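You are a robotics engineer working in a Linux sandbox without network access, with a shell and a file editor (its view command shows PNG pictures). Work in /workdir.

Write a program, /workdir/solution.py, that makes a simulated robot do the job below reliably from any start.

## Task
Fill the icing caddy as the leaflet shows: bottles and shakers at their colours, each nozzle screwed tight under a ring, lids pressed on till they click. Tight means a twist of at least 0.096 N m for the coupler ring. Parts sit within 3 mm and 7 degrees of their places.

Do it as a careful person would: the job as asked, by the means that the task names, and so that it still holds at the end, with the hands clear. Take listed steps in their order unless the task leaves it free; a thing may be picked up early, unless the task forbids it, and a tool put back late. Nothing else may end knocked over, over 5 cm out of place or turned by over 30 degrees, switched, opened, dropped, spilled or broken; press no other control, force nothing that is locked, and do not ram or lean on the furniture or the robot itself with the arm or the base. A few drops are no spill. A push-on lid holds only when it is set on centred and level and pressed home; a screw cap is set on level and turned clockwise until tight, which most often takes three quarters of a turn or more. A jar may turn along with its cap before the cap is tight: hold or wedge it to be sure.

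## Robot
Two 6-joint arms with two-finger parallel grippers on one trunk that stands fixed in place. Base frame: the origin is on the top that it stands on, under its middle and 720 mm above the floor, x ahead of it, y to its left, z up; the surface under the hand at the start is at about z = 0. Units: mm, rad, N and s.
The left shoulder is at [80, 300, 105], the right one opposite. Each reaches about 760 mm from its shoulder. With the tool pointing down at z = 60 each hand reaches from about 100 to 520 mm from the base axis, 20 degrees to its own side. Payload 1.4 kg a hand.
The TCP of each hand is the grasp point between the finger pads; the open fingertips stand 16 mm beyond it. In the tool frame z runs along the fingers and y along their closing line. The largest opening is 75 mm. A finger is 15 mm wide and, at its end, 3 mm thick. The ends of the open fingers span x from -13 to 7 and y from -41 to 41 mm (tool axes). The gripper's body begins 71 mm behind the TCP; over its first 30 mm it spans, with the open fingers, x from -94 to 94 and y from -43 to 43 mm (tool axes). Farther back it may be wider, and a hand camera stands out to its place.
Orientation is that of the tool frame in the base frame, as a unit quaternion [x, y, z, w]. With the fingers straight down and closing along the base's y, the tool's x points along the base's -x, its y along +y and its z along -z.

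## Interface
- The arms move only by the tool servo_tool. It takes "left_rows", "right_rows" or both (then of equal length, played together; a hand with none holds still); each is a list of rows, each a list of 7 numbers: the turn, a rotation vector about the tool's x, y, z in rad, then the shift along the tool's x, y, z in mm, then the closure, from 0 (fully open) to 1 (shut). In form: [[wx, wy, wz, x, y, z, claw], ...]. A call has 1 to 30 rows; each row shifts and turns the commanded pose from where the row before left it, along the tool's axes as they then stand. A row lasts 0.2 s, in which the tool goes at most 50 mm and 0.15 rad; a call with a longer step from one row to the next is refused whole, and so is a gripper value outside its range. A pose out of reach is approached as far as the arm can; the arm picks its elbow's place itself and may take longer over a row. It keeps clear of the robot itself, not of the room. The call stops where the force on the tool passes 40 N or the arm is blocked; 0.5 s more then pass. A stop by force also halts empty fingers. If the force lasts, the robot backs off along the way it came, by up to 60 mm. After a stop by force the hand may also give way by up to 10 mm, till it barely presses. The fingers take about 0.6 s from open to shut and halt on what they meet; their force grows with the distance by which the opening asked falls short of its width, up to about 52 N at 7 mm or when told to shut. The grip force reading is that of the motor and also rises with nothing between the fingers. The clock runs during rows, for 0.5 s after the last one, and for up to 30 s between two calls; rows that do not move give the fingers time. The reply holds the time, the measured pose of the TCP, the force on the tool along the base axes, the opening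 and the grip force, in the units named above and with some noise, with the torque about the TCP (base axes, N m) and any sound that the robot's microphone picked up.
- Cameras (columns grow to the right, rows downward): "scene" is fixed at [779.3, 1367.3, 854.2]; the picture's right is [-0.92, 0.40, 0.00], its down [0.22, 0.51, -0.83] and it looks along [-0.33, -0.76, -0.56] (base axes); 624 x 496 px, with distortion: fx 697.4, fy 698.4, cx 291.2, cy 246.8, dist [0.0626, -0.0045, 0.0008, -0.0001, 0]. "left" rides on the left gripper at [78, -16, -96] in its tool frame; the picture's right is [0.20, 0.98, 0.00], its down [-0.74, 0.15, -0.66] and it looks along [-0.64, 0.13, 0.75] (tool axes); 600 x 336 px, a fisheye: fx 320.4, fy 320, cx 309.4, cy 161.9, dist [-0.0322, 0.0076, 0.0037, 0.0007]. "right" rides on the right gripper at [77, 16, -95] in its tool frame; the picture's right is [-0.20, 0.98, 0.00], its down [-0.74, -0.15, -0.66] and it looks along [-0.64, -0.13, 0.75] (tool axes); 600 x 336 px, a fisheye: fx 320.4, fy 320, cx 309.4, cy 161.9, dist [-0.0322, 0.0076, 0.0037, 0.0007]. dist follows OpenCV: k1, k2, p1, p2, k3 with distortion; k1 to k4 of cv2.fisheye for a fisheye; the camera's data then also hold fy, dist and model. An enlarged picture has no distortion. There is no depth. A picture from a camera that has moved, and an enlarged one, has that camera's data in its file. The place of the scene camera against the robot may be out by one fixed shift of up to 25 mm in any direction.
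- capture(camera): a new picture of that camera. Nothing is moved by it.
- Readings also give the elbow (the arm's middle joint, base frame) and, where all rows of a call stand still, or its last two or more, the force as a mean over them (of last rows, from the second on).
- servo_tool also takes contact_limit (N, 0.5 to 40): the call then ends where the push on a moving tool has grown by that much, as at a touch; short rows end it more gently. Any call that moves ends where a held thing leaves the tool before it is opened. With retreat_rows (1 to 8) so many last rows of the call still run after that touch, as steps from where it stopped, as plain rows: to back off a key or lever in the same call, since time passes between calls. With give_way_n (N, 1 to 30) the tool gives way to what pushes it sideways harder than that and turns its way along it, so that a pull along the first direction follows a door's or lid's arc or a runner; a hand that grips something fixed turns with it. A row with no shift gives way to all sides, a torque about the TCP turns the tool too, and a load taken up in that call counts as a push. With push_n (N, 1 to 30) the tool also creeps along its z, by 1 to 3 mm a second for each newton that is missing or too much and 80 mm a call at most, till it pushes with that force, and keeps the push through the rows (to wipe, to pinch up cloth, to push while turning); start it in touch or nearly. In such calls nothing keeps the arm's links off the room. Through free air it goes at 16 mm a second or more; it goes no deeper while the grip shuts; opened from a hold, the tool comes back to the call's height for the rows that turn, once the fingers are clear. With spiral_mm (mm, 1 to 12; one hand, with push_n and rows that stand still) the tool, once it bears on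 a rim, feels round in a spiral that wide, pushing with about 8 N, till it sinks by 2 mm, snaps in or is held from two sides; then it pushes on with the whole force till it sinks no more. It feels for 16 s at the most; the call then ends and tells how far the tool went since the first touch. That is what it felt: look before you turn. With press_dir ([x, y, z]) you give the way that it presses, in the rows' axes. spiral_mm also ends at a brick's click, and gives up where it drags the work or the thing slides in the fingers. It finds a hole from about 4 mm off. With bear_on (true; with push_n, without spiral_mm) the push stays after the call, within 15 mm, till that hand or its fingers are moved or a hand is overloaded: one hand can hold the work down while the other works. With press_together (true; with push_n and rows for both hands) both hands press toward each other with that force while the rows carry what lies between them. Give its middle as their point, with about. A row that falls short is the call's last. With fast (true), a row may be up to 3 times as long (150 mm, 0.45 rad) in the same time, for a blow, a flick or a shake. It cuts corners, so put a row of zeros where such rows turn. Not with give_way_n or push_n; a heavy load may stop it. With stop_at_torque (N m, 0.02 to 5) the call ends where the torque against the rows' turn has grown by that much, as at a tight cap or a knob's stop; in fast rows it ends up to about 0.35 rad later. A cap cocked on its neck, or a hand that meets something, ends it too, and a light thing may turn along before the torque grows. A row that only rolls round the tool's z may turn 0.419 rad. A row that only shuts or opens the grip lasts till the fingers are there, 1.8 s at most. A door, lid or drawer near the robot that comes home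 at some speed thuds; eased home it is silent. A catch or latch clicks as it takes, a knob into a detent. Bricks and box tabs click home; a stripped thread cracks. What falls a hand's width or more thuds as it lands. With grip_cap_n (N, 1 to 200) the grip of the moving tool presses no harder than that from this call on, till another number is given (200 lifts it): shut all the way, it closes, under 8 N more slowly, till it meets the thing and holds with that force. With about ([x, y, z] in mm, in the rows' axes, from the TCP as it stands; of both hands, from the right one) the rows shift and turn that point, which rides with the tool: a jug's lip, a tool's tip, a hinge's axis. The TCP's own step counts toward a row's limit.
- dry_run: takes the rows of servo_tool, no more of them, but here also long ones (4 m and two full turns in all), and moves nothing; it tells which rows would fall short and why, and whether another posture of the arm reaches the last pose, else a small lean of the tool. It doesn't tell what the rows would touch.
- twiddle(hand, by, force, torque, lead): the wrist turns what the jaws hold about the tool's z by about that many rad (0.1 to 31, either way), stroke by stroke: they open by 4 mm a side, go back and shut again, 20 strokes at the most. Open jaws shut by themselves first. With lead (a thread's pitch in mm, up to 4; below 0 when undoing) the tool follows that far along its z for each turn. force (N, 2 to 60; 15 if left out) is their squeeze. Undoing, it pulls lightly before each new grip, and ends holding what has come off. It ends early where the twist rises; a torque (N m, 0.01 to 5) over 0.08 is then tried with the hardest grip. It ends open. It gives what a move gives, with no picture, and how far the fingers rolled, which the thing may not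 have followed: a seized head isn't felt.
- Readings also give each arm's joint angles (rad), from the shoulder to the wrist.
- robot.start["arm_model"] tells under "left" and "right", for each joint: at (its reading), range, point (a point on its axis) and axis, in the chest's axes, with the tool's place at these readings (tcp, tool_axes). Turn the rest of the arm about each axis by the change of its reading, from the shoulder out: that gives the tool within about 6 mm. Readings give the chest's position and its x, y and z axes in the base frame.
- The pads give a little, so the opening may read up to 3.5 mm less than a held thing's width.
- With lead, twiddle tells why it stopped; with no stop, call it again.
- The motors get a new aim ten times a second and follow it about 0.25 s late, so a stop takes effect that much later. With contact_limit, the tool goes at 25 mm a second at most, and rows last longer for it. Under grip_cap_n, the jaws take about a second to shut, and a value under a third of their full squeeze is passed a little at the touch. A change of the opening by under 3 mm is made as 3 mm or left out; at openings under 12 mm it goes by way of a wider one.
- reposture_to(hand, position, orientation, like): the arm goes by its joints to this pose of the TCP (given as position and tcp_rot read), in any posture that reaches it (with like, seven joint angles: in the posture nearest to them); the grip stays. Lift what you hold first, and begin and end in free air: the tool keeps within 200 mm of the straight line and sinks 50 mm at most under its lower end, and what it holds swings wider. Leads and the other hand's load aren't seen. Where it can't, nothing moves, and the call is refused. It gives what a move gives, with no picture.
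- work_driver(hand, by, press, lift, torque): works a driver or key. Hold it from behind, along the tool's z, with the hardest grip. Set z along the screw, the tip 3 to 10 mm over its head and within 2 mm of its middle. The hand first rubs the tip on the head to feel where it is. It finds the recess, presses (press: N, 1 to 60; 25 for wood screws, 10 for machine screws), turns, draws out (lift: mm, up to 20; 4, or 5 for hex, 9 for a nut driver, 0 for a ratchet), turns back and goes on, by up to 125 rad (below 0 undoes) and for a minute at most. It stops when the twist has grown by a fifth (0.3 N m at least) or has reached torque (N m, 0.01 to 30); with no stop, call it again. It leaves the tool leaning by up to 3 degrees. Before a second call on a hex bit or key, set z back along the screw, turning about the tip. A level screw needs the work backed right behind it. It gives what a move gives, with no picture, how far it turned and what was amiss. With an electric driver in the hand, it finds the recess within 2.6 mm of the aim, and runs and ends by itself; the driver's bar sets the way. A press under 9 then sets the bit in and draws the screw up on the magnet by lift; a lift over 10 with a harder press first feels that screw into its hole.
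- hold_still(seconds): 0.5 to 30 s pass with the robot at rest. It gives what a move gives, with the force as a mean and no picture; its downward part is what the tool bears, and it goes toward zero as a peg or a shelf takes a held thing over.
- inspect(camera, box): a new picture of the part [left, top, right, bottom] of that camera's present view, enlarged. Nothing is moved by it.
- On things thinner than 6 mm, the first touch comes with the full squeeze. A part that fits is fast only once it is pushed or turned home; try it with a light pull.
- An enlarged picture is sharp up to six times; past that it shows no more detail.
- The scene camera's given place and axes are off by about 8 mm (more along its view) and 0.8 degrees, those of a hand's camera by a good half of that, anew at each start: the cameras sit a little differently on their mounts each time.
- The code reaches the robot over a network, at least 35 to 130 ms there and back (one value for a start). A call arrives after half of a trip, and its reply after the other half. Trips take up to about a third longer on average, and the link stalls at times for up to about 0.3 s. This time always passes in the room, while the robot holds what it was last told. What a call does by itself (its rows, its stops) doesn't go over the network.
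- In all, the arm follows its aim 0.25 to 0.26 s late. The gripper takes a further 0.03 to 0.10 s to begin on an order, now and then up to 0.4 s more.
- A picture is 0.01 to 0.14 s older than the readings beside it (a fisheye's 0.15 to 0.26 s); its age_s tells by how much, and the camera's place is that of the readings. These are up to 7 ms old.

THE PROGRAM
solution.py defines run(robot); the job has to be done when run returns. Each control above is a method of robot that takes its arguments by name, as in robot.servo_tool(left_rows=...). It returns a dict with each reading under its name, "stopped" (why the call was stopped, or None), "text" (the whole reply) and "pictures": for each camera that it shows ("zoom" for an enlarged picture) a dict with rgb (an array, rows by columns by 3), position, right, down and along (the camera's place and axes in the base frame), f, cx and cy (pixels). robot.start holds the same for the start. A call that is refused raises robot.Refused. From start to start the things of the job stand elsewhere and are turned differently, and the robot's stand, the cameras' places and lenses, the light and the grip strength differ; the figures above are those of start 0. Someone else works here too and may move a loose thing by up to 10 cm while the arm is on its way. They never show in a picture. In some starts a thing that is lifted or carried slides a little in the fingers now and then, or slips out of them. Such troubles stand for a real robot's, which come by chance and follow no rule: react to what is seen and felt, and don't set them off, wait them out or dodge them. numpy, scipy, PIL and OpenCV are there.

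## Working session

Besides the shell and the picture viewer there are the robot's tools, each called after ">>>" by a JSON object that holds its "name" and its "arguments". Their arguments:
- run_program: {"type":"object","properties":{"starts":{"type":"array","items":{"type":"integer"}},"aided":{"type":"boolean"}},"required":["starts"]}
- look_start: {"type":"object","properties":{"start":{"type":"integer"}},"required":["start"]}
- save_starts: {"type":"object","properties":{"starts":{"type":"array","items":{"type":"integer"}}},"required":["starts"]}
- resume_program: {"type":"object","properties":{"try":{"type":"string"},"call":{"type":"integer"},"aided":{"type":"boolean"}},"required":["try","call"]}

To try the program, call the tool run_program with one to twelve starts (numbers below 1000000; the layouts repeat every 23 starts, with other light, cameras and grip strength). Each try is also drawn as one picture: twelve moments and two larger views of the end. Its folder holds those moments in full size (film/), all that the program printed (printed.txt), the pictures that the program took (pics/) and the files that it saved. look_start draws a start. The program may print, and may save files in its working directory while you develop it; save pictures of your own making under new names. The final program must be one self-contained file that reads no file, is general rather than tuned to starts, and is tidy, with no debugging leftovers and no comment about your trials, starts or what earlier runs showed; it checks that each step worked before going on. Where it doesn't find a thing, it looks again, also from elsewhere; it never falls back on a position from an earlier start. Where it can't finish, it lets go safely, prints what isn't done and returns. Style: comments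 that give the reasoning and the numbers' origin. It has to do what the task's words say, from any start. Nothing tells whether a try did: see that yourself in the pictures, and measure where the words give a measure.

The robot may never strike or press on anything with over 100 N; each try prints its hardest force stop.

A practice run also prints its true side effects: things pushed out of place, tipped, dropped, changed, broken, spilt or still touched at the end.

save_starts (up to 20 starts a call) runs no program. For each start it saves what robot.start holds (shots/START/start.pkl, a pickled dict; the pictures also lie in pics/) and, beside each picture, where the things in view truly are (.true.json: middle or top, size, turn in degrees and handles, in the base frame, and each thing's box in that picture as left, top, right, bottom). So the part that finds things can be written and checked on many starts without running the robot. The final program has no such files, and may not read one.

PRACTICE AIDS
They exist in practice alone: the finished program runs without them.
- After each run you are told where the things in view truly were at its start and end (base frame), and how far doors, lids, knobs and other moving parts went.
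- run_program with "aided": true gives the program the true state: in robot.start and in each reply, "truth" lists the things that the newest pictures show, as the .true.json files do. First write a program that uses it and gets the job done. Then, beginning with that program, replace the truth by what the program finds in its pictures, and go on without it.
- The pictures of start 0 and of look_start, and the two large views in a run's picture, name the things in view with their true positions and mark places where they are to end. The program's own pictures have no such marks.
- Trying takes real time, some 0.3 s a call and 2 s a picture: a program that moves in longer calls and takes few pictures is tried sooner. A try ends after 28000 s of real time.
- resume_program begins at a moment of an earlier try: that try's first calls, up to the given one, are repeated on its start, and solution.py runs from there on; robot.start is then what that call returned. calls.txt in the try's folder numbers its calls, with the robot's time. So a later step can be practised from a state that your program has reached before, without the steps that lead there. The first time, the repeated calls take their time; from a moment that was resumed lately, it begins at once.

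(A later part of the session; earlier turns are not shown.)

```bash
cd /workdir; cat src/ef_pilot.py src/g_plan.py src/ee_room.py src/bb_kinds.py src/i_run.py
```

```text
class Trouble(Exception):
    """A step did not work out; the text tells how."""


class Pilot:
    """Brings the hand to true poses, by clear ways."""

    def __init__(self, world, room):
        self.world, self.room, self.arm, self.chain = world, room, world.arm, world.chain

    def balls(self, opening, load=None, sparse=1):
        """The hand's balls, and those of a load given as a shape and its pose in the hand."""
        balls = Gripper(opening).balls(self.world.camera.local[:3, 3])
        if load:
            skin = apply(load[1], load[0].skin[::3])
            balls = np.vstack([balls, np.c_[skin, np.zeros(len(skin))]])
        return balls[(balls[:, 3] > 0) | (np.arange(len(balls)) % sparse == 0)]

    def here(self):
        return self.world.true_joints(self.arm.q)

    def reach(self, T):
        """The posture for a tool pose. The wrist cannot bend down far enough when it is high or
        far out; then the tool leans outward about the fingertips, as little as will do."""
        world, tips = self.world, apply(T, UP * Gripper.TIP)
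        swing = about(2, bearing(tips - self.chain.base))
        R = swing @ about(1, -np.arange(0, 30, 0.25) * DEG) @ swing.T @ T[:3, :3]
        postures = self.chain.joints(pose(R, tips - R[..., 2] * Gripper.TIP))
        able = self.chain.leeway(postures - world.usual_error()) > 0.025
        if not able.any():
            raise Trouble("a pose is out of reach")
        return postures[able.argmax()]

    def allowed(self, T, opening, margin):
        """Whether the robot lets the tool come to a pose, or one so much nearer the arm's column.
        It is asked only where that is cramped."""
        try:
            q = self.reach(shifted(T, margin * unit((self.chain.base - T[:3, 3]) * [1, 1, 0])))
        except Trouble:
            return False
        return self.room.cramp(q) < -45 or self.arm.clear_of_itself(self.world.read_joints(q), opening)

    def move(self, *legs, **options):
        """Follow legs as the arm does, and notice if the load has been lost."""
        arrived = self.arm.follow(*legs, **options)
        log("move", self.arm.reply, legs[-1][0][-1])
        held = self.world.held
        if held and (self.arm.opening < 10 or "left the tool" in str(self.arm.reply["stopped"])):
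            self.world.lose(held)
            raise Trouble(f"a {held.kind.name} slipped out of the fingers")
        return arrived

    def along(self, tools, pace, **options):
        """Take the tool through these poses, allowing for each joint's play where it turns about."""
        play, last, path = self.arm.play, self.here(), []
        for q in map(self.reach, tools):
            play, last = np.clip(play + 2 * (q - last) / Arm.BACKLASH, -1, 1), q
            path.append(self.world.read_joints(q, play))
        return self.move((path, pace), **options)

    def straight(self, goal, pace, **options):
        start = self.world.pose(self.world.hand)
        step = step_between(start, goal)
        shares = np.linspace(0, 1, int(norm(step[3:]) / 12) + 2)[1:]
        return self.along([stepped(start, share * step) for share in shares], pace, **options)

    def rise(self, height, pace=0.3):
        return self.straight(shifted(self.world.pose(self.world.hand), UP * height), pace)

    def settle(self, goal, rise):
        """Come down on a pose with care. Each joint first draws back by more than its play, so
        that it comes in as it did the last time, and as it will go on."""
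        q, above = self.reach(goal), self.reach(shifted(goal, UP * rise))
        way = np.where(np.abs(q - above) > 2e-4 * rise, np.sign(q - above), 1)
        above -= way * np.maximum(Arm.BACKLASH + 0.003 - np.abs(q - above), 0)
        return self.move(([self.world.read_joints(above, way)], 0.3), ([self.world.read_joints(q, way)], 0.1))

    def travel(self, goal, opening=None):
        """Go to a posture. A load is carried low, so that a slip is only a short fall."""
        held = self.world.held
        balls = self.balls(max(self.arm.opening, opening or 0), held and (held.shape, held.local), 3)
        path, gap = self.room.route(self.here(), goal, balls, 20 if held else 110)
        log("route", len(path), gap)
        if gap < -3:
            raise Trouble("there is no clear way")
        if opening is not None:
            self.arm.closure = 1 - opening / Arm.OPEN
        if not self.move(([self.world.read_joints(q) for q in path], 0.6 if held else 0.9)):
            raise Trouble("the arm met something on its way")

    def lookout(self, point, distance, turn=0.0):
        """Go to where the camera sees a point from about this distance, as steeply as may be,
        in the middle of a half of its view; the shut gripper stands between the halves. With
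        turn, a view along that bearing is liked better."""
        world = self.world
        zenith, azimuth, spin, far, aside = (a.ravel() for a in np.meshgrid(
            np.arange(8, 60, 12) * DEG, np.arange(16) * np.pi / 8, np.arange(16) * np.pi / 8,
            distance * np.array([0.55, 0.75, 1, 1.3]), [-0.48, 0.48]))
        R = about(2, azimuth) @ about(1, np.pi - zenith) @ about(2, spin)
        camera = pose(R @ about(1, aside) @ about(0, -0.1), point - R[..., 2] * far[:, None])
        tools = camera @ inverse(world.camera.local)
        q = self.chain.joints(tools)
        cost = (zenith / 0.5) ** 2 + 3 * np.abs(np.log(far / distance)) + 0.3 * norm(q - self.here())
        if turn:
            cost -= 2 * np.sin(zenith) * np.cos(azimuth - turn)
        able = (self.chain.leeway(q) > 0.07) & (tools[:, 2, 3] > self.room.unknown + 50)
        q = q[able][np.argsort(cost[able])[:200]]
        clear = np.minimum(*self.room.gaps(q, self.balls(0, sparse=3))) > 25
        for goal in q[clear & (self.room.cramp(q) < -15)][::8][:3]:
            with contextlib.suppress(Trouble):
                self.travel(goal, 0)
                return True
        return False
# ---------------------------------------------------------------------------------------------
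# How to take a part and where to set it down
# ---------------------------------------------------------------------------------------------
def squared(kind, T):
    """The pose of a round part spun about its axis till its y is level."""
    if kind is BOTTLES or np.sin(lean(T)) < 0.05:
        return T
    return pose(about(2, bearing(T[:3, 2])) @ about(1, lean(T)), T[:3, 3])


class Planner:
    """A part goes straight to its place if one nearly upright grasp suits both ends. If it lies,
    or is too far off for that, it is first set down on the mat, more than once if need be."""

    HALT = 6.0  # what a halt on the mat costs, against the costs of poor grasps

    def __init__(self, pilot):
        self.pilot, self.world, self.room, self.chain = pilot, pilot.world, pilot.room, pilot.chain
        self.failed = []  # tool poses at which taking or placing a part did not work

    def costs(self, poses, balls, but, rise=0.0, held=False, lift=0.0):
        """How poor each tool pose is: infinite if it, or one so much higher, cannot be had.
        Once a part is held, the tool may lean a little to get there, and the gaps may be nil.
        Poses that would touch the table or the mat are raised, by lift at most."""
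        error = self.world.usual_error()
        q = self.chain.joints(poses)
        leeway = np.minimum(self.chain.leeway(q - error),
                            self.chain.leeway(self.chain.joints(shifted(poses, UP * rise)) - error))
        able = (leeway > 0.035 - 0.1 * held) & (poses[..., 2, 2] < -0.25)
        cost = np.full(able.shape, np.inf)
        if able.any():
            q, tools, leeway = q[able], poses[able], leeway[able]
            below, beside = self.room.gaps(q, balls, but)
            raised = np.clip(1.2 - below, 0, lift)
            poses[able, 2, 3] += raised
            below += raised
            risks = (8 * np.exp(-beside / 4) + 3 * np.exp(-below / 1.5) + 6 * np.exp(self.room.cramp(q) / 10)
                     + raised / 2 + 0.1 / np.maximum(leeway, 0.035) + 100 * np.maximum(0.035 - leeway, 0))
            for T in self.failed:
                risks += 10 * np.exp(-(norm(tools[:, :3, 3] - T[:3, 3]) / 30) ** 2
                                     - 5 * ((tools[:, :3, :3] - T[:3, :3]) ** 2).sum((1, 2)))
            awkward = 4 * (1 + tools[:, 2, 2]) + 6 * tools[:, 2, 1] ** 2 + 0.15 * q[:, 5] ** 2
            cost[able] = np.where(np.minimum(below, beside) > 0.4 - 2 * held, risks + awkward, np.inf)
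        return cost

    def grasps(self, thing, T, rise=0.0, held=False):
        """For each band and pitch: the band, and the tool's poses and their costs at every spin,
        were the part at T. One that stands may be gripped 5 mm higher than usual, one that lies 2."""
        rows, lift = [], 0 if held else 5 if lean(T) < 0.7 else 2
        for band in thing.kind.bands:
            tools = squared(thing.kind, T) @ band.tools
            costs = self.costs(tools, self.pilot.balls(band.opening), [thing], rise, held, lift)
            rows += zip(itertools.repeat(band), tools, costs)
        return rows

    def least(self, thing, T, rise=0.0):
        """The cost of the best spin for each band and pitch."""
        return np.array([costs.min() for _, _, costs in self.grasps(thing, T, rise)])

    def halts(self, thing):
        """Poses at which the part could be let go on the mat, each with the one that it comes
        to rest in. They lie in the open, in easy reach, and near the part."""
        world, kind = self.world, thing.kind
        spots = apply(world.mat.local, list(itertools.product(
            range(-345, 346, 15), range(-105, 76, 15), [MAT.height])))
        free = np.minimum(self.room.free(spots + UP * 8, [thing]), 90)
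        cost = (np.abs(norm(spots - self.chain.base) - 390) / 60 - free / 15 + 50 * (free < 35)
                + norm(spots - world.pose(thing)[:3, 3]) / 300)
        leans = [(0, 0)] + [(kind.rights, 0)] * int(lean(world.pose(thing)) > 0.1)
        if lean(world.pose(thing)) > 0.7:
            leans.append((kind.tilts[0],) * 2)
        for _ in range(3):
            spot = spots[cost.argmin()]
            cost += 60 * (norm(spots - spot) < 70)
            outward = bearing(spot - self.chain.base) / DEG
            for (tilt, rest), turn in itertools.product(leans, range(0, 360, 30)):
                if tilt or not turn:
                    poses = [laid(kind.shape, a, outward + turn) for a in (tilt, rest)]
                    yield [shifted(T, spot - apply(T, UP * kind.shape.height / 2) * [1, 1, 0]) for T in poses]

    def as_held(self, thing, near):
        """The held part's pose just over the mat near another pose, with the tool upright."""
        outward = bearing(near[:3, 3] - self.chain.base)
        tool = pose(about(2, outward) @ about(1, np.pi), near[:3, 3])
        lowest = min(apply(tool @ thing.local, thing.shape.skin)[:, 2].min(), tool[2, 3] - Gripper.TIP - 3)
        return shifted(tool, UP * (MAT.height - lowest)) @ thing.local

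    def plans(self, thing, place, halting):
        """Every way to take a part: the cost to the end, the band, the tool's pose, the first halt.
        A part of another kind than the place's is only moved out of the way."""
        kind, T = thing.kind, self.world.pose(thing)
        pitches = np.abs(np.concatenate([band.pitches for band in kind.bands]))
        last = np.full(len(pitches), 0.0 if halting else np.inf)
        if kind is place.kind:
            # A lid that is held askew pivots in the fingers when it is pressed.
            upright = pitches < (8 if kind is LIDS else 15) * DEG
            upright[len(kind.bands[0].pitches):] = False
            last = np.where(upright, self.least(thing, place.seat(self.world), place.entry + 3)
                            + 3 * pitches, np.inf)
        after, stops, stances = last, [None] * len(last), [T]
        if halting:
            halts = list(self.halts(thing))
            put, take = (np.array([self.least(thing, at) for at in poses]) for poses in zip(*halts))
            onward = (take + last).min(1)  # the cost from each halt to the end
            for _ in range(2):
                onward = np.minimum(onward, (take + (put + onward[:, None]).min(0)).min(1) + self.HALT)
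            total = put + onward[:, None] + self.HALT
            after, stops = total.min(0), [halts[i][0] for i in total.argmin(0)]
            if 0.1 < lean(T) < 0.7:  # it leans on the mat's edge, and may be gripped as if it stood
                stances.append(shifted(righted(T), 8 * (T[:3, 2] - UP)))
        return [(cost + rest, band, tool, stop) for stance in stances
                for (band, tools, costs), rest, stop in zip(self.grasps(thing, stance), after, stops)
                for tool, cost in zip(tools, costs) if np.isfinite(cost + rest)]

    def stroke(self, ring, tool):
        """The first and last turn of the longest stroke for which tool(turn) has room. Where
        there is hardly any, the wrist's last stretch of roll is taken, as it needs least reach."""
        turns = np.arange(-36, 36) * 5 * DEG
        tools = np.array([tool(turn) for turn in turns])
        q = self.chain.joints(tools) - self.world.usual_error()
        order = np.argsort(np.nan_to_num(q[:, 5], nan=9))
        turns, tools, q = np.unwrap(turns[order]), tools[order], q[order]
        able = self.chain.leeway(q) > 0.05
        balls = self.pilot.balls(ring.kind.bands[0].opening)
        able[able] = self.room.gaps(self.chain.joints(tools[able]), balls, [ring, ring.parent])[1] > 5
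        runs = [list(run) for room, run in itertools.groupby(range(len(able)), able.__getitem__) if room]
        run = max(runs, key=len, default=[])
        if len(run) < 8:
            run = np.flatnonzero((q[:, 5] > 1.3) & (q[:, 5] < 2))
        return turns[run[0]], turns[run[-1]]

    def delivery(self, thing, T, band, rise):
        """The held part's pose like T but for a spin about its axis, whichever suits the arm."""
        count = 4 if thing.kind is BOTTLES and (rise or lean(T) > 0.7) else 72
        poses = T @ pose(about(2, np.arange(count) * 2 * np.pi / count))
        cost = self.costs(poses @ inverse(thing.local), self.pilot.balls(band.opening), [thing], rise, True)
        if np.isinf(cost.min()):
            raise Trouble(f"the {thing.kind.name} cannot be put there as it is held")
        return poses[cost.argmin()]
# ---------------------------------------------------------------------------------------------
# Keeping clear: distances from the arm to all else, and routes. Joint angles are true ones here.
# ---------------------------------------------------------------------------------------------
class Room:
    LIFTS = np.array([0, 12, 25, 40, 57, 76, 98, 122, 150, 180, 215])
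    SIDES = np.array([-120, -90, -60, -30, 0, 30, 60])
    ALONG = np.arange(-600, 601, 5)  # places along the mat's back edge

    def __init__(self, world, start):
        self.world, self.chain = world, world.chain
        self.unknown = 180.0  # below this height something may stand unseen
        self.paper = np.zeros(len(self.ALONG))  # votes for and against the leaflet at each place
        side = "right" if world.arm.side == "left" else "left"
        idle, base = Chain(side), self.chain.base
        *joints, tool = idle.links(idle.joints(tool_pose(start, side)))
        joints += [tool[:3, 3]]
        # Rods as their ends and radius: the mast with its foot, this arm's column, the idle arm.
        self.rods = [(UP * -40, UP * 25, 47), (UP * 25, UP * 70, 38), (UP * 70, np.array([-165, 0, 600]), 22),
                     (base - UP * 105, base, 36), (base - UP * 10, base, 52)]
        self.rods += [(a, b, 100) for a, b in zip(joints, joints[1:])]

    def free(self, points, but=()):
        """The distance from points to the nearest part or the caddy."""
        world = self.world
        return np.min([t.shape.distance(apply(inverse(world.pose(t)), points)) for t in world.things
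                       if t not in but and t is not world.mat], 0)

    def behind(self, points):
        """The distance from points to the leaflet on its stand, or to the counter beyond it.

        The leaflet is 420 wide and 270 high, and leans back by 28 degrees from 20 mm behind the
        mat. It is taken to fill every stretch that suits the votes, and all till it has been seen.
        """
        x, y, z = np.moveaxis(apply(inverse(self.world.mat.local), points), -1, 0)
        merit = np.convolve(np.sign(self.paper), np.ones(85), "same")
        middles = self.ALONG[(merit > merit.max() - 2.5) | (merit.max() < 20)]
        front = (MAT.half[1] + 12 - y) * np.cos(25 * DEG) + z * np.sin(25 * DEG)
        aside = np.maximum(middles[0] - x, x - middles[-1]) - 215
        return np.maximum(np.clip(aside, front, front + 180), z - 290)

    def gaps(self, q, balls, but=()):
        """For each posture, the least gap to the table or mat, and to everything else.

        The balls ride with the tool. The farther one is from the TCP, the less sure its place.
        """
        world = self.world
        shoulder, elbow, pitch, yaw, T = self.chain.links(q)
        motor = np.cross(unit(yaw - pitch), about(2, q[:, 0])[..., 1])  # the yaw motor stands out
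        links = [(elbow + pitch) / 2, (elbow + 3 * pitch) / 4, pitch, yaw, yaw + 62 * motor]
        hand = apply(T, balls[:, :3])
        points = np.concatenate([hand, np.stack(links, 1)], 1)
        radii = np.r_[balls[:, 3] + 0.04 * np.maximum(norm(balls[:, :3]) - 40, 0), 40, 40, 55, 45, 42]
        below, beside = points[..., 2] - self.unknown, np.full(points.shape[:2], 200.0)
        if world.mat:
            on_mat = apply(inverse(world.mat.local), points)
            # The mat is taken as 8 mm larger all round, as its edges are not known any better.
            below = np.minimum(below, box_distance(on_mat - UP * MAT.half, MAT.half + [8, 8, 0]))
            beside = self.behind(points)
        solids = [(t.shape, world.pose(t)) for t in world.things
                  if t not in but and t is not world.mat and t is not world.held]
        for shape, at in solids + [(PLATE, pose(p=self.chain.base * [1, 1, 0]))]:
            near = norm(points - apply(at, UP * shape.height / 2)) < shape.size + radii + 40
            beside[near] = np.minimum(beside[near], shape.distance(apply(inverse(at), points[near])))
        for a, b, radius in self.rods:
            near = segment_distance(T[:, :3, 3], a, b) < radius + 300
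            beside[near] = np.minimum(beside[near], segment_distance(points[near], a, b) - radius)
        own = segment_distance(hand, shoulder[:, None], elbow[:, None]) - 30 - balls[:, 3]
        return (below - radii).min(1), np.minimum((beside - radii).min(1), own.min(1))

    def cramp(self, q):
        """How far the hand is inside the space that the robot keeps free round the arm's column,
        the upper arm and the trunk. These three distances match dry_run to about 15 mm."""
        shoulder, elbow, *_, T = self.chain.links(q)
        foot = self.chain.base * [1, 1, 0]
        back, lens, body = np.moveaxis(apply(T, [[-44, 0, -40], [80, 0, -130], [0, 0, -70]]), -2, 0)
        return np.max([135 - segment_distance(back, foot, self.chain.base),
                       60 - segment_distance(lens, shoulder, elbow),
                       126 - segment_distance(body, 0 * foot, foot)], 0)

    def route(self, start, goal, balls, headroom):
        """A path between two postures and its least gap. It is the straight one, with the wrist
        lifted and moved in or out where that keeps it clear and some headroom over the table."""
        probes = apply(self.chain.tool(np.linspace(start, goal, 9)), [[0, 0, 30], [90, 0, -100]])
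        count = int(norm(np.diff(probes, axis=0)).sum(0).max() / 24) + 3
        straight = np.linspace(start, goal, count)[:, None, None]
        grid = self.chain.raised(straight, self.LIFTS[:, None], self.SIDES)
        able = self.chain.leeway(grid) > min(self.chain.leeway(straight).min() - 0.01, 0.02)
        below, beside = np.full((2,) + able.shape, -50.0)
        below[able], beside[able] = self.gaps(grid[able], balls)
        gap = np.minimum(below, beside)
        cost = (1 + self.LIFTS[:, None] / 100 + np.abs(self.SIDES) / 100
                + np.maximum(headroom - below, 0) / 10 + np.exp(np.minimum(22 - gap, 50) / 3))
        cost[able] += np.exp(np.minimum(self.cramp(grid[able]) + 10, 40) / 6)
        first, last = ((i, 0, list(self.SIDES).index(0)) for i in (0, count - 1))
        total = np.full(cost.shape, np.inf)
        for _ in range(count + 2 * len(self.LIFTS) + len(self.SIDES)):
            total = cost + minimum_filter(total, 3)
            total[last] = 0
        cells = [first]
        while cells[-1] != last:
            corner = np.maximum(np.array(cells[-1]) - 1, 0)
            around = total[tuple(slice(a, b + 2) for a, b in zip(corner, cells[-1]))]
            cells.append(tuple(corner + np.unravel_index(around.argmin(), around.shape)))
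        cells = tuple(np.transpose(cells))
        path = gaussian_filter1d(grid[cells], 0.8, axis=0, mode="nearest")
        return np.vstack([path[1:-1], goal]), gap[cells][1:].min()
def laid(shape, tilt, turn):
    """The pose of a shape that leans by tilt toward the bearing turn (degrees) and touches z = 0."""
    T = pose(about(2, turn * DEG) @ about(1, tilt * DEG))
    return shifted(T, -UP * apply(T, shape.skin)[:, 2].min())


class Band:
    """A belt round a part by which it is held, from the height low up.

    tools holds the tool's poses in the part's frame, by pitch and by spin about the part's axis.
    At a pitch of 0 the fingers point along that axis; at a positive one the camera is uppermost.
    """

    def __init__(self, width, low, bite, pitches, spins=24):
        self.width, self.pitches = width, np.array(pitches) * DEG
        self.opening = width + 12  # 6 mm a side is three times the arm's usual miss
        # The axis crosses the pads bite mm behind their ends, which are 12.6 mm wide.
        middle = low + np.maximum(bite * np.cos(self.pitches), 0) + 6.3 * np.abs(np.sin(self.pitches))
        R = about(1, np.pi + self.pitches)
        tools = pose(R, middle[:, None] * UP - R @ [0.5, 0, Gripper.TIP - bite])
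        self.tools = pose(about(2, np.arange(spins) * 2 * np.pi / spins)) @ tools[:, None]


class Kind:
    """A kind of part: how many there are, how one may rest, and where it is held."""

    def __init__(self, name, shape, count, paint, bands, tilts, rights, turns=(0,)):
        self.name, self.shape, self.count, self.bands = name, shape, count, bands
        self.paint = circle(paint[0], UP * paint[1], 16)[0]  # points that show its colour
        self.tilts = tilts  # the leans at which it rests when it does not stand, in degrees
        self.rights = rights  # let go at this lean, half of that at which it tips, it stands up
        self.standing = [laid(shape, 0, turn) for turn in turns]
        self.fallen = [[laid(shape, tilt, turn) for turn in range(0, 360, 15 if tilt < 180 else 360)]
                       for tilt in tilts]


PITCHES = [0] + [side * p for p in (7, 14, *range(21, 120, 7)) for side in (-1, 1)]
BOTTLES = Kind("bottle", BOTTLE, 4, (17, 52), [Band(40, 38, 12, PITCHES, 4),
                                               Band(24.6, 64.5, 6, range(-70, 30, 7))],
               [90], 8, range(0, 90, 15))
NOZZLES = Kind("nozzle", NOZZLE, 4, (3, 20), [Band(19.5, 3.8, 4.5, PITCHES)], [104.5], 25)
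RINGS = Kind("ring", RING, 4, (14, 13), [Band(34.1, 2.5, 5, PITCHES + [140, -140])], [90, 180], 25)
SHAKERS = Kind("shaker", SHAKER, 3, (8, 34), [Band(32, 26, 6, PITCHES)], [90], 8)
LIDS = Kind("lid", LID, 3, (12, 11), [Band(34.5, 2, 5, PITCHES + [140, -140])], [90, 180], 25, (0, 22))
KINDS = (BOTTLES, NOZZLES, RINGS, SHAKERS, LIDS)
def run(robot):
    job = Job(robot)
    for stage in (job.begin, job.work):
        try:
            stage()
        except (Trouble, robot.Refused) as trouble:
            print(trouble)
            break
    with contextlib.suppress(Trouble, robot.Refused):
        job.finish()
    undone = [place.name for place in job.places if not place.done]
    print("Not done: " + ", ".join(undone) if undone else "The caddy is filled.")
```

```bash
cd /workdir; cat src/e_world.py src/f_eyes.py
```

```text
# ---------------------------------------------------------------------------------------------
# What is where: one Kalman filter for the arm's errors, the camera's mount and all the things
# ---------------------------------------------------------------------------------------------
class Thing:
    """Something with a pose in its parent's frame (the base frame if it has none)."""

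    def __init__(self, shape, index):
        self.shape, self.index = shape, index
        self.parent, self.local = None, np.eye(4)
        self.kind = self.colour = None


class World:
    """The tool truly lies some degrees off its reading. That is put down to the joints: each has
    an offset, bends under its load, has play, and a slack that changes as the arm moves on.
    The first 24 states are these and the next two the whole arm's tilt; then come six for each
    thing, as a step of its pose."""

    # Expected values and spreads in degrees (per N m for the bending), from views of the caddy.
    EXPECTED = np.r_[[0] * 6, [0, 0.05, 0.15, 0.8, 1.5, 0], [0.17, 0.04, 0, 0.24, 0.22, 0.37],
                     [0] * 6, 0, -0.5] * DEG
    SPREADS = np.r_[[0.5, 1.5, 1.5, 2.5, 2.5, 2.5], [0, 0.1, 0.15, 0.6, 0.8, 0],
                    [0.06, 0.05, 0.05, 0.1, 0.1, 0.15], [0.12, 0.14, 0.16, 0.22, 0.2, 0.25], 0.3, 0.9] * DEG

    def __init__(self, arm, start):
        self.arm, self.chain, self.things = arm, Chain(arm.side), []
        self.errors, self.P = self.EXPECTED.copy(), np.diag(self.SPREADS ** 2)
        arm.on_move = self.moved
        self.hand = Thing(Gripper(arm.opening), None)
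        model = start["arm_model"][arm.side]
        U, _, Vt = np.linalg.svd(np.transpose(model["tool_axes"]))
        tool = pose(U @ Vt, model["tcp"] + UP * self.chain.base)
        self.given_mount = inverse(tool) @ camera_pose(start["pictures"][arm.side])
        # The task's figures for how a hand's camera sits on its mount.
        self.camera = self.add(None, self.given_mount, spread(0.35, 0.35, 4.5, 4.5), self.hand)
        self.things.clear()
        self.caddy = self.mat = self.held = None
        self.lost = None  # where a part was last known that has gone missing
        self.correct(np.zeros(len(self.P)))

    def add(self, shape, local, covariance, parent=None):
        taken = [t.index.start for t in self.things]
        start = next(i for i in itertools.count(32 if shape else 26, 6) if i not in taken)
        self.P = np.pad(self.P, (0, max(start + 6 - len(self.P), 0)))
        thing = Thing(shape, slice(start, start + 6))
        self.things.append(thing)
        self.put(thing, local, covariance, parent)
        return thing

    def put(self, thing, local, covariance, parent=None):
        """Forget what was known of a thing's pose, and give it this one."""
        thing.parent, thing.local = parent, local
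        self.P[thing.index] = self.P[:, thing.index] = 0
        self.P[thing.index, thing.index] = covariance

    def lose(self, thing):
        """Strike a part off, with all that sits on it, and note where to seek it."""
        for child in [t for t in self.things if t.parent is thing]:
            self.lose(child)
        self.lost = self.middle(thing) * [1, 1, 0]
        self.things.remove(thing)
        if thing is self.held:
            self.held = None

    def loosen(self, thing, covariance):
        self.P[thing.index, thing.index] += covariance

    def all(self, kind):
        return [t for t in self.things if t.kind is kind]

    def loose(self, kind=None):
        return [t for t in self.things if t.kind and not t.parent and kind in (None, t.kind)]

    def resting(self, kind, T, across):
        """A pose set down on what lies under it, with its spread. On the mat's edge it may lean."""
        under = apply(inverse(self.mat.local) @ T, kind.shape.skin)
        outside = box_distance(under[:, :2], MAT.half[:2])[under[:, 2] < under[:, 2].min() + 7]
        edge = outside.min() < across and outside.max() > -across
        floor = MAT.height * (0.5 if edge else outside.min() < 0)
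        tilt = 9 if edge else 0.3 if lean(T) < 0.7 else 1
        return shifted(T, UP * (floor - under[:, 2].min())), spread(tilt, 10, across, 2 if edge else 0.3)

    def moved(self, travel, play_taken_up):
        """The slack is a new one after about half a radian of travel, or where play changes sides."""
        keep = np.exp(-travel / 0.5 - 0.1 * play_taken_up)
        self.errors[18:24] *= keep
        self.P[18:24] *= keep[:, None]
        self.P[:, 18:24] *= keep
        self.P[18:24, 18:24] += np.diag((1 - keep ** 2) * self.SPREADS[18:24] ** 2)

    def error_terms(self, q, play):
        return np.hstack([np.eye(6), np.diag(self.chain.load(q)), -np.diag(play), np.eye(6)])

    def true_joints(self, q, play=None):
        return q + self.error_terms(q, self.arm.play if play is None else play) @ self.errors[:24]

    def read_joints(self, true, play=None):
        """The readings at which the joints truly have these angles."""
        return 2 * true - self.true_joints(true, play)

    def usual_error(self):
        """The joints' errors in a usual working posture."""
        q = np.array([0, 0.5, 1.3, 1.3, 0, 0])
        return self.true_joints(q, 0 * q) - q

    def pose(self, thing):
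        if thing is self.hand:
            return self.chain.tool(self.true_joints(self.arm.q))
        return self.pose(thing.parent) @ thing.local if thing.parent else thing.local

    def middle(self, thing):
        return apply(self.pose(thing), UP * thing.shape.height / 2)

    def sensitivity(self, thing):
        """The step of a thing's pose in the base frame for a change of each state."""
        J = np.zeros((6, len(self.P)))
        if thing is self.hand:
            q = self.arm.q
            J[:, :24] = self.chain.motion(self.true_joints(q)) @ self.error_terms(q, self.arm.play)
            axes = np.eye(3)[:2]
            J[:, 24:26] = np.c_[axes, np.cross(axes, self.pose(thing)[:3, 3] - self.chain.base)].T
            return J
        R = np.eye(3)
        if thing.parent:
            R, J = self.pose(thing.parent)[:3, :3], self.sensitivity(thing.parent)
            J[3:] += np.cross(J[:3].T, R @ thing.local[:3, 3]).T
        J[:, thing.index] += np.kron(np.eye(2), R)
        return J

    def relative(self, thing, to):
        """A thing's pose in another's frame, and how it depends on the states."""
        A, B, JA, JB = self.pose(to), self.pose(thing), self.sensitivity(to), self.sensitivity(thing)
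        JA[3:] += np.cross(JA[:3].T, B[:3, 3] - A[:3, 3]).T
        return inverse(A) @ B, np.kron(np.eye(2), A[:3, :3].T) @ (JB - JA)

    def correct(self, change):
        self.errors += change[:26]
        self.chain.tilt = rotation([*self.errors[24:], 0])
        for thing in self.things + [self.camera]:
            thing.local = stepped(thing.local, change[thing.index])

    def update(self, thing, to, guess, information, pull):
        """Take in a measurement of a relative pose, given in information form about a guess."""
        done = np.zeros(len(self.P))
        for _ in range(2):
            T, J = self.relative(thing, to)
            gain = self.P @ J.T @ np.linalg.inv(np.eye(6) + information @ J @ self.P @ J.T)
            change = gain @ (pull - information @ (step_between(guess, T) - J @ done))
            self.correct(change - done)
            done = change
        self.P -= gain @ information @ J @ self.P
        self.P = (self.P + self.P.T) / 2

    def cover(self, but):
        """A test of which points in the camera's frame lie behind things other than these."""
        camera = self.pose(self.camera)
        self.hand.shape.opening = self.arm.opening
        others = [(t.shape, inverse(camera) @ self.pose(t))
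                  for t in self.things + [self.hand] if t not in but]

        def hidden(points):
            length, rays, covered = norm(points), unit(points), np.zeros(len(points), bool)
            for shape, T in others:
                middle, size = apply(T, UP * shape.height / 2), shape.size
                along = rays @ middle
                near = (middle @ middle - along ** 2 < (size + 2) ** 2) & (along - size < length - 2)
                if near.any():
                    end = np.minimum(along + size, length - 2)[near, None]
                    at = end - (end - along[near, None] + size) * np.linspace(0, 1, 26) ** 1.5
                    gap = shape.distance(apply(inverse(T), rays[near, None] * at[..., None]))
                    # A margin for the other's own edge, but none where the two things touch.
                    covered[near] |= (gap < np.minimum(0.2 * (length[near, None] - at) - 0.8, 1.5)).any(1)
            return covered
        return hidden

    def fit(self, view, thing, tries=3):
        guess, J = self.relative(thing, self.camera)
        return Fit(view, thing.shape, guess, J @ self.P @ J.T + self.noise(thing, guess),
                   self.cover([thing]), tries)

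    @staticmethod
    def noise(thing, T):
        """What no fit gets below: a shape's size is known to some 0.1 mm, and so its distance."""
        size = thing.shape.radius
        middle = apply(T, UP * thing.shape.height / 2)
        floor = spread(0.06 + 6 / size, 0.06 + 6 / size, 0.15, norm(middle) * (0.001 + 0.08 / size))
        if thing.shape is MAT:  # its edges are soft, and only a part of them is in any one view
            floor = spread(1, 0.5, 3, 8)
        return in_axes(floor, turn_onto(UP, unit(middle)))

    def accept(self, thing, fit):
        soften = np.linalg.inv(np.eye(6) + fit.information @ self.noise(thing, fit.guess))
        self.update(thing, self.camera, fit.guess, soften @ fit.information, soften @ fit.pull)
# ---------------------------------------------------------------------------------------------
# Looking with the hand's camera
# ---------------------------------------------------------------------------------------------
def scan(view, camera, shape, rests, slack, tiles, size):
    """Poses on the table at which a shape's outline lies best on edges, as (merit, pose).

    Within a tile of the picture the outline hardly changes, so it is only slid about there.
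    """
    slides = np.array(list(itertools.product(range(-size // 2, size // 2, slack), repeat=2)))
    to_camera, middle, found = inverse(camera), UP * shape.height / 2, []

    def placed(rest, pixel):
        centre = apply(rest, middle)
        return shifted(rest, view.meets(camera, pixel, centre[2] + MAT.height) - centre)

    for centre, rest in itertools.product(tiles, rests):
        _, pixels, normals = view.outline(shape, to_camera @ placed(rest, centre))
        every = 1 + len(pixels) // 80
        pixels, normals = pixels[::every], normals[::every]
        merit = all_round(view.support(pixels + slides[:, None], normals, slack), view.way(normals))
        found.append((merit.max(), rest, centre + slides[merit.argmax()]))
    found.sort(key=lambda f: -f[0])
    return [(merit, placed(rest, pixel)) for merit, rest, pixel in found[:8]]


class Eyes:
    """Takes pictures, finds things in them, and tells the world what they show."""

    SEEN = 0.4  # true fits score 0.5 to 0.9 from near; clutter and shadows stay under 0.35
    FAINT, SURE = 0.3, 0.55  # from afar, a score between these may be either

    def __init__(self, robot, pilot):
        self.robot, self.pilot, self.world, self.room = robot, pilot, pilot.world, pilot.room
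        self.side = pilot.arm.side
        self.lens = View(robot.start["pictures"][self.side])
        self.labels = self.white = None
        self.random = np.random.default_rng(0)

    def picture(self, points, margin):
        """An enlarged picture of these points of the base frame, with a margin in rad. It shows a
        square of the plane z = 1 in the camera's frame, which is kept inside the lens's field."""
        world, lens = self.world, self.lens
        field = np.tan(np.minimum(lens.centre, lens.size - lens.centre) / lens.f)
        points = apply(inverse(world.pose(world.camera)), points)
        flat = np.clip(points[:, :2] / np.maximum(points[:, 2:], 1), -field, field)
        half = np.clip(np.ptp(flat, axis=0).max() / 2 + margin, 0.12, field.min())
        middle = np.clip((flat.max(0) + flat.min(0)) / 2, half - field, field - half)
        corners = [[*(middle + offset), 1] for offset in itertools.product((-half, half), repeat=2)]
        box = np.sort(lens.pixel(np.array(corners)), 0)[1:3].ravel().round().astype(int).tolist()
        picture = self.robot.inspect(camera=self.side, box=box)["pictures"]["zoom"]
        # The camera's place in a picture's data is a finer reading of the arm than the tool's.
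        world.arm.q = world.arm.chain.joints(camera_pose(picture) @ inverse(world.given_mount))
        return picture

    def refit(self, view, thing, least=0.15):
        """Fit a thing where it is thought to be. True if it is seen, False if it is not there,
        None if too little of it is in view to tell."""
        world, before = self.world, self.world.P.copy()
        for _ in range(2):
            fit = world.fit(view, thing)
            log("fit", thing, fit, view)
            if fit.shown >= least and fit.score >= self.SEEN and not self.mistaken(view, thing, fit):
                world.accept(thing, fit)
                return True
            if fit.shown < least or thing is world.mat:
                break
            # Try once more, as if the arm and the thing were farther off than they are thought to be.
            world.P[18:24, 18:24] += np.diag((2 * World.SPREADS[18:24]) ** 2)
            if not thing.parent:
                world.loosen(thing, spread(0, 1, 4, 1))
        world.P = before
        return None if fit.shown < least else False

    def mistaken(self, view, thing, fit):
        """Whether a loose part's fit is only fair and the colour wrong, as on the mat's edge."""
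        if fit.score > self.SURE or thing not in self.world.loose():
            return False
        colour = self.colour(view, fit.pose, thing.kind.paint, [thing])
        return colour is not None and not self.plausible(thing.kind, colour)

    def look(self, *things, also=()):
        """Fit these things in one picture, which shows the points also besides the parts."""
        points = [apply(self.world.pose(t), t.shape.skin) for t in things if t.kind]
        picture = self.picture(np.vstack([*points, *also]), 0.06)
        # At over 5 pixels to the mm, edges are too blurred and the ring's knurls show.
        view = View(picture, 5 * norm(np.vstack(points) - picture["position"]).mean() / picture["f"])
        return [self.refit(view, thing, 0.15 if thing.kind else 0.05) for thing in things]

    def look_at_fingers(self):
        """Learn how the camera sits on the hand."""
        hand = self.world.hand
        hand.shape.opening = self.world.arm.opening
        picture = self.picture(apply(self.world.pose(hand), hand.shape.outline(UP)[0]), 0.03)
        return self.refit(View(picture), hand)

    def colour(self, view, T, points, but):
        """The median colour at points of a thing with the pose T in the camera's frame."""
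        points = apply(T, points)
        free = view.holds(view.pixel(points)) & ~self.world.cover(but)(points)
        if free.mean() < 0.4:
            return None
        return unit(np.median(view.sample(view.rgb, view.pixel(points[free])), 0))

    def find_caddy(self, points):
        """Seek the caddy round each of these points in turn, and read its labels."""
        world = self.world
        for point in points:
            if self.pilot.lookout(point, 430) and self.spot_caddy(self.picture([point], 0.6)):
                if self.labels is not None:
                    return
                point = world.caddy.local[:3, 3]
                for turn in (0, 2, 4):
                    if self.pilot.lookout(point, 380, turn) and self.read_labels():
                        return
        raise Trouble("the caddy is not to be seen")

    def spot_caddy(self, picture):
        """Seek the caddy at any turn. Till it is found, the camera may be 5 degrees off."""
        world, view = self.world, View(picture, 0.45)
        camera = world.pose(world.camera)
        rests = [pose(about(2, a * DEG)) for a in range(0, 360, 6)]
        tiles = itertools.product(*(range(34, n, 68) for n in view.size))
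        doubt = in_axes(spread(3, 2, 5, 12), camera[:3, :3].T)
        cover = world.cover([t for t in world.things if t.parent or not t.kind])
        fits = [Fit(view, CADDY, inverse(camera) @ T, doubt, cover, 2)
                for _, T in scan(view, camera, CADDY, rests, 4, tiles, 68)]
        fit = Fit(View(picture), CADDY, max(fits, key=lambda f: f.merit).pose, doubt / 10, cover)
        log("caddy", fit.score, fit.shown)
        if fit.score < 0.55 or fit.shown < 0.6:
            return False
        T = camera @ fit.pose
        level = pose(about(2, bearing(T[:3, 0])), [*T[:2, 3], MAT.height]), spread(0.05, 10, 40, 0.3)
        world.caddy = world.caddy or world.add(CADDY, *level)
        world.put(world.caddy, *level)
        world.accept(world.caddy, fit)
        if not world.mat:  # it lies square under the caddy, with more of it to the left
            world.mat = world.add(MAT, world.caddy.local @ pose(p=[-103, -14, -MAT.height]),
                                  spread(0.02, 1, 10, 0.1))
        return True

    def read_labels(self):
        """The seven labels' colours, and the caddy's own white beside them."""
        caddy = self.world.caddy
        view = View(self.picture(apply(caddy.local, CADDY.border[0]), 0.03))
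        if self.refit(view, caddy):
            T, patch = self.world.relative(caddy, self.world.camera)[0], rectangle(UP * 0, (10, 2.5), 3)[0]
            colours = [self.colour(view, T, at + patch, [caddy])
                       for at in (*CADDY.labels, [32.5, -15, CADDY.height])]
            if all(c is not None for c in colours):
                self.labels, self.white = np.array(colours[:7]), colours[7]
        return self.labels is not None

    def plausible(self, kind, colour):
        """Bottles and shakers have a label's colour, rings are as white as the caddy, lids teal."""
        if colour is None:
            return False
        if kind in (BOTTLES, SHAKERS):
            labels = self.labels[:4] if kind is BOTTLES else self.labels[4:]
            return norm(labels - colour).min() < 0.27
        red, green, _ = colour / self.white
        return {RINGS: norm(colour - self.white) < 0.13, LIDS: green > 1.15 * red,
                NOZZLES: green < 1.15 * red}[kind]

    def vacant(self, points):
        """Whether loose parts could lie at these points of the table."""
        world = self.world
        on_mat, base = apply(inverse(world.mat.local), points), world.chain.base[:2]
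        plan = points[..., :2]
        return ((self.room.behind(points) > 0) & (MAT.distance(on_mat) < 300) & (norm(plan - base) < 800)
                & (box_distance(np.abs(plan) - np.abs(base), PLATE.half[:2]) > 0) & (norm(plan) > 45)
                & (box_distance(apply(inverse(world.caddy.local), points)[..., :2], CADDY.half[:2]) > 0))

    def in_sight(self, points):
        """Whether neither a thing nor the robot stands between the camera and these points."""
        world = self.world
        camera = world.pose(world.camera)
        sights = np.linspace(camera[:3, 3], points, 20)
        shoulder, elbow, *_ = world.chain.links(world.arm.q)
        gaps = [segment_distance(sights, a, b).min(0) - radius
                for a, b, radius in [*self.room.rods, (shoulder, elbow, 40)]]
        return (np.min(gaps, 0) > 0) & ~world.cover([world.mat])(apply(inverse(camera), points))

    def seek_leaflet(self, view):
        """Vote on where the leaflet's blank foot is. Beside the caddy's white, wood has at most
        0.75 as much blue to its red, and paper at least 0.85."""
        world = self.world
        strip = apply(world.mat.local, [[(x, 170 + 0.53 * z, z) for z in (15, 25, 35)] for x in Room.ALONG])
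        pixels = view.pixel(apply(inverse(world.pose(world.camera)), strip))
        seen = view.holds(pixels).all(1) & self.in_sight(strip[:, 1])
        red, _, blue = (np.median(view.sample(view.rgb, pixels), 1) / self.white).T
        self.room.paper += seen * np.sign(blue - 0.8 * red)

    def marks(self, view):
        """Points over the table round which edges run every way, the plainest first. Parts come
        to 0.065 and more on this measure, the grain of wood and of the picture to 0.04."""
        maps, camera = view.edge_maps(0), self.world.pose(self.world.camera)
        busy = np.min([cv2.GaussianBlur(a + b, (0, 0), 9) for a, b in zip(maps[::2], maps[1::2])], 0)
        rows, columns = np.nonzero((busy == cv2.dilate(busy, disc(12))) & (busy > 0.05))
        pixels = np.c_[columns, rows][np.argsort(-busy[rows, columns])]
        return [view.meets(camera, pixel, 20) for pixel in pixels]

    def unexplained(self, mark):
        """Whether a mark is in the open, and not on or at the edge of something known."""
        sight = np.linspace(self.world.pose(self.world.camera)[:3, 3], mark, 40)
        return (self.vacant(mark) and self.in_sight(circle(4, mark, 6)[0]).all()
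                and self.room.free(mark - UP * 12) > 3 and self.room.behind(sight).min() > -5)

    def identify(self, picture, mark, tilts, least):
        """Add the part that lies at a mark, if it scores over least; give its score and middle.
        Of the shapes that fit, the one that accounts for the most edge is taken. tilts tells in
        how many ways each kind may have fallen."""
        world, fine, coarse = self.world, View(picture), View(picture, 0.45)
        camera = world.pose(world.camera)
        at = apply(inverse(camera), mark)
        guesses, found = [], []
        for kind in KINDS:
            size = int(1.7 * kind.shape.size * coarse.f[0] / at[2])
            for rests in [kind.standing] + kind.fallen[:tilts[kind]]:
                best = scan(coarse, camera, kind.shape, rests, 2 + size // 100, [coarse.pixel(at)], size)
                guesses += [(merit, kind, T) for merit, T in best[:2] if merit > 0.12]
        for _, kind, T in sorted(guesses, key=lambda guess: -guess[0])[:7]:
            middle = apply(T, UP * kind.shape.height / 2)
            if self.room.free(middle) < 3 or any(norm(middle - world.middle(t)) < 18 for t in world.loose()):
                continue
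            T, doubt = world.resting(kind, T, 2)
            fit = Fit(fine, kind.shape, inverse(camera) @ T,
                      in_axes(doubt + spread(0.5, 0, 0, 3), camera[:3, :3].T), world.cover([]), 2)
            colour = self.colour(fine, fit.pose, kind.paint, [])
            log("guess", kind, fit, fine, colour)
            if fit.score > self.FAINT and fit.shown > 0.55 and self.plausible(kind, colour):
                edge = (fit.score - self.FAINT) * len(fit.outline(fit.pose)[0]) ** 0.5
                found.append((edge, kind, T, doubt, fit, colour))
        if not found:
            return 0.0, mark
        _, kind, T, doubt, fit, colour = max(found, key=lambda f: f[0])
        if fit.score > least:
            thing = world.add(kind.shape, T, doubt + spread(0, 0, 20, 0))
            thing.kind, thing.colour = kind, colour
            world.accept(thing, fit)
            log("found", thing, fit, fine)
        return fit.score, apply(camera @ fit.pose, UP * kind.shape.height / 2)

    def survey(self, point, tilts):
        """From where the arm is, check on what is known round a point and seek what is not.
        Gives the view, and the marks that need a closer look."""
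        world, view = self.world, View(self.picture([point], 0.6))
        self.refit(view, world.caddy)
        self.refit(view, world.mat, 0.1)
        self.seek_leaflet(view)
        for thing in world.loose():
            if self.refit(view, thing, 0.7) is False and self.look(thing) == [False]:
                world.things.remove(thing)
        tried, doubtful, picture, centre = [], [], None, None
        for mark in self.marks(view):
            if self.unexplained(mark) and all(norm(mark - other) > 18 for other in tried):
                if picture is None or norm(mark - centre) > 30:
                    picture, centre = self.picture(circle(80, mark, 8)[0], 0), mark
                score, middle = self.identify(picture, mark, tilts, self.SURE)
                if score <= self.SURE:
                    tried.append(mark)
                    doubtful.append((score, middle))
        return view, [middle for score, middle in sorted(doubtful, key=lambda d: -d[0]) if score]

    def examine(self, mark, tilts):
        """Go close to a mark and add the part that lies there, if any."""
        if self.room.free(mark) > 3 and self.pilot.lookout(mark, 210):
            view = View(self.picture(circle(110, mark, 8)[0], 0), 0.6)
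            for thing in self.world.loose():
                self.refit(view, thing, 0.7)
            self.identify(self.picture(circle(70, mark, 8)[0], 0), mark, tilts, self.SEEN)

    def confirm(self, thing):
        """Whether a thing is still there: it is, unless two closer looks from aside miss it."""
        missed = 0
        for turn in (1, 3, 5):
            if missed < 2 and self.pilot.lookout(self.world.middle(thing), 220, turn):
                seen = self.look(thing.parent, thing)[1]
                if seen:
                    return True
                missed += seen is False
        return missed < 2

    def search(self, kinds, near=None):
        """Look the table over till all parts of these kinds are known, beginning near a point
        or else on the mat. What a first round misses is sought from nearer and from aside."""
        world = self.world
        spots = apply(world.mat.local, list(itertools.product(range(-600, 601, 40), range(-420, 301, 40), [10])))
        far = MAT.distance(apply(inverse(world.mat.local), spots)) if near is None else norm(spots - near)
        close = norm(spots[:, None] - spots) < 140  # what one picture is sure to cover

        def complete():
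            return all(len(world.all(kind)) >= kind.count for kind in kinds)

        for again in range(3):
            # Rings, lids and bottles stand unless they were dropped; the others may lie anyway.
            tilts = {kind: 2 if kind in kinds and (again or near is not None) else
                     int(kind in (NOZZLES, SHAKERS)) for kind in KINDS}
            unseen, examined = np.exp(-np.maximum(far, 0) / 100), []
            for _ in range(14):
                if complete():
                    return
                vacant = self.vacant(spots)
                best = (vacant * (close @ (vacant * unseen))).argmax()
                turn = self.random.uniform(0, 2 * np.pi) if again else 0
                if self.pilot.lookout(spots[best], 300 if again else 380, turn):
                    view, doubtful = self.survey(spots[best], tilts)
                    pixels = view.pixel(apply(inverse(world.pose(world.camera)), spots))
                    unseen[view.holds(pixels, 35) & self.in_sight(spots) & self.vacant(spots)] = 0
                    for mark in doubtful:
                        if not complete() and all(norm(mark - other) > 25 for other in examined):
                            self.examine(mark, tilts)
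                            examined.append(mark)
                unseen[close[best]] *= 0.3
```

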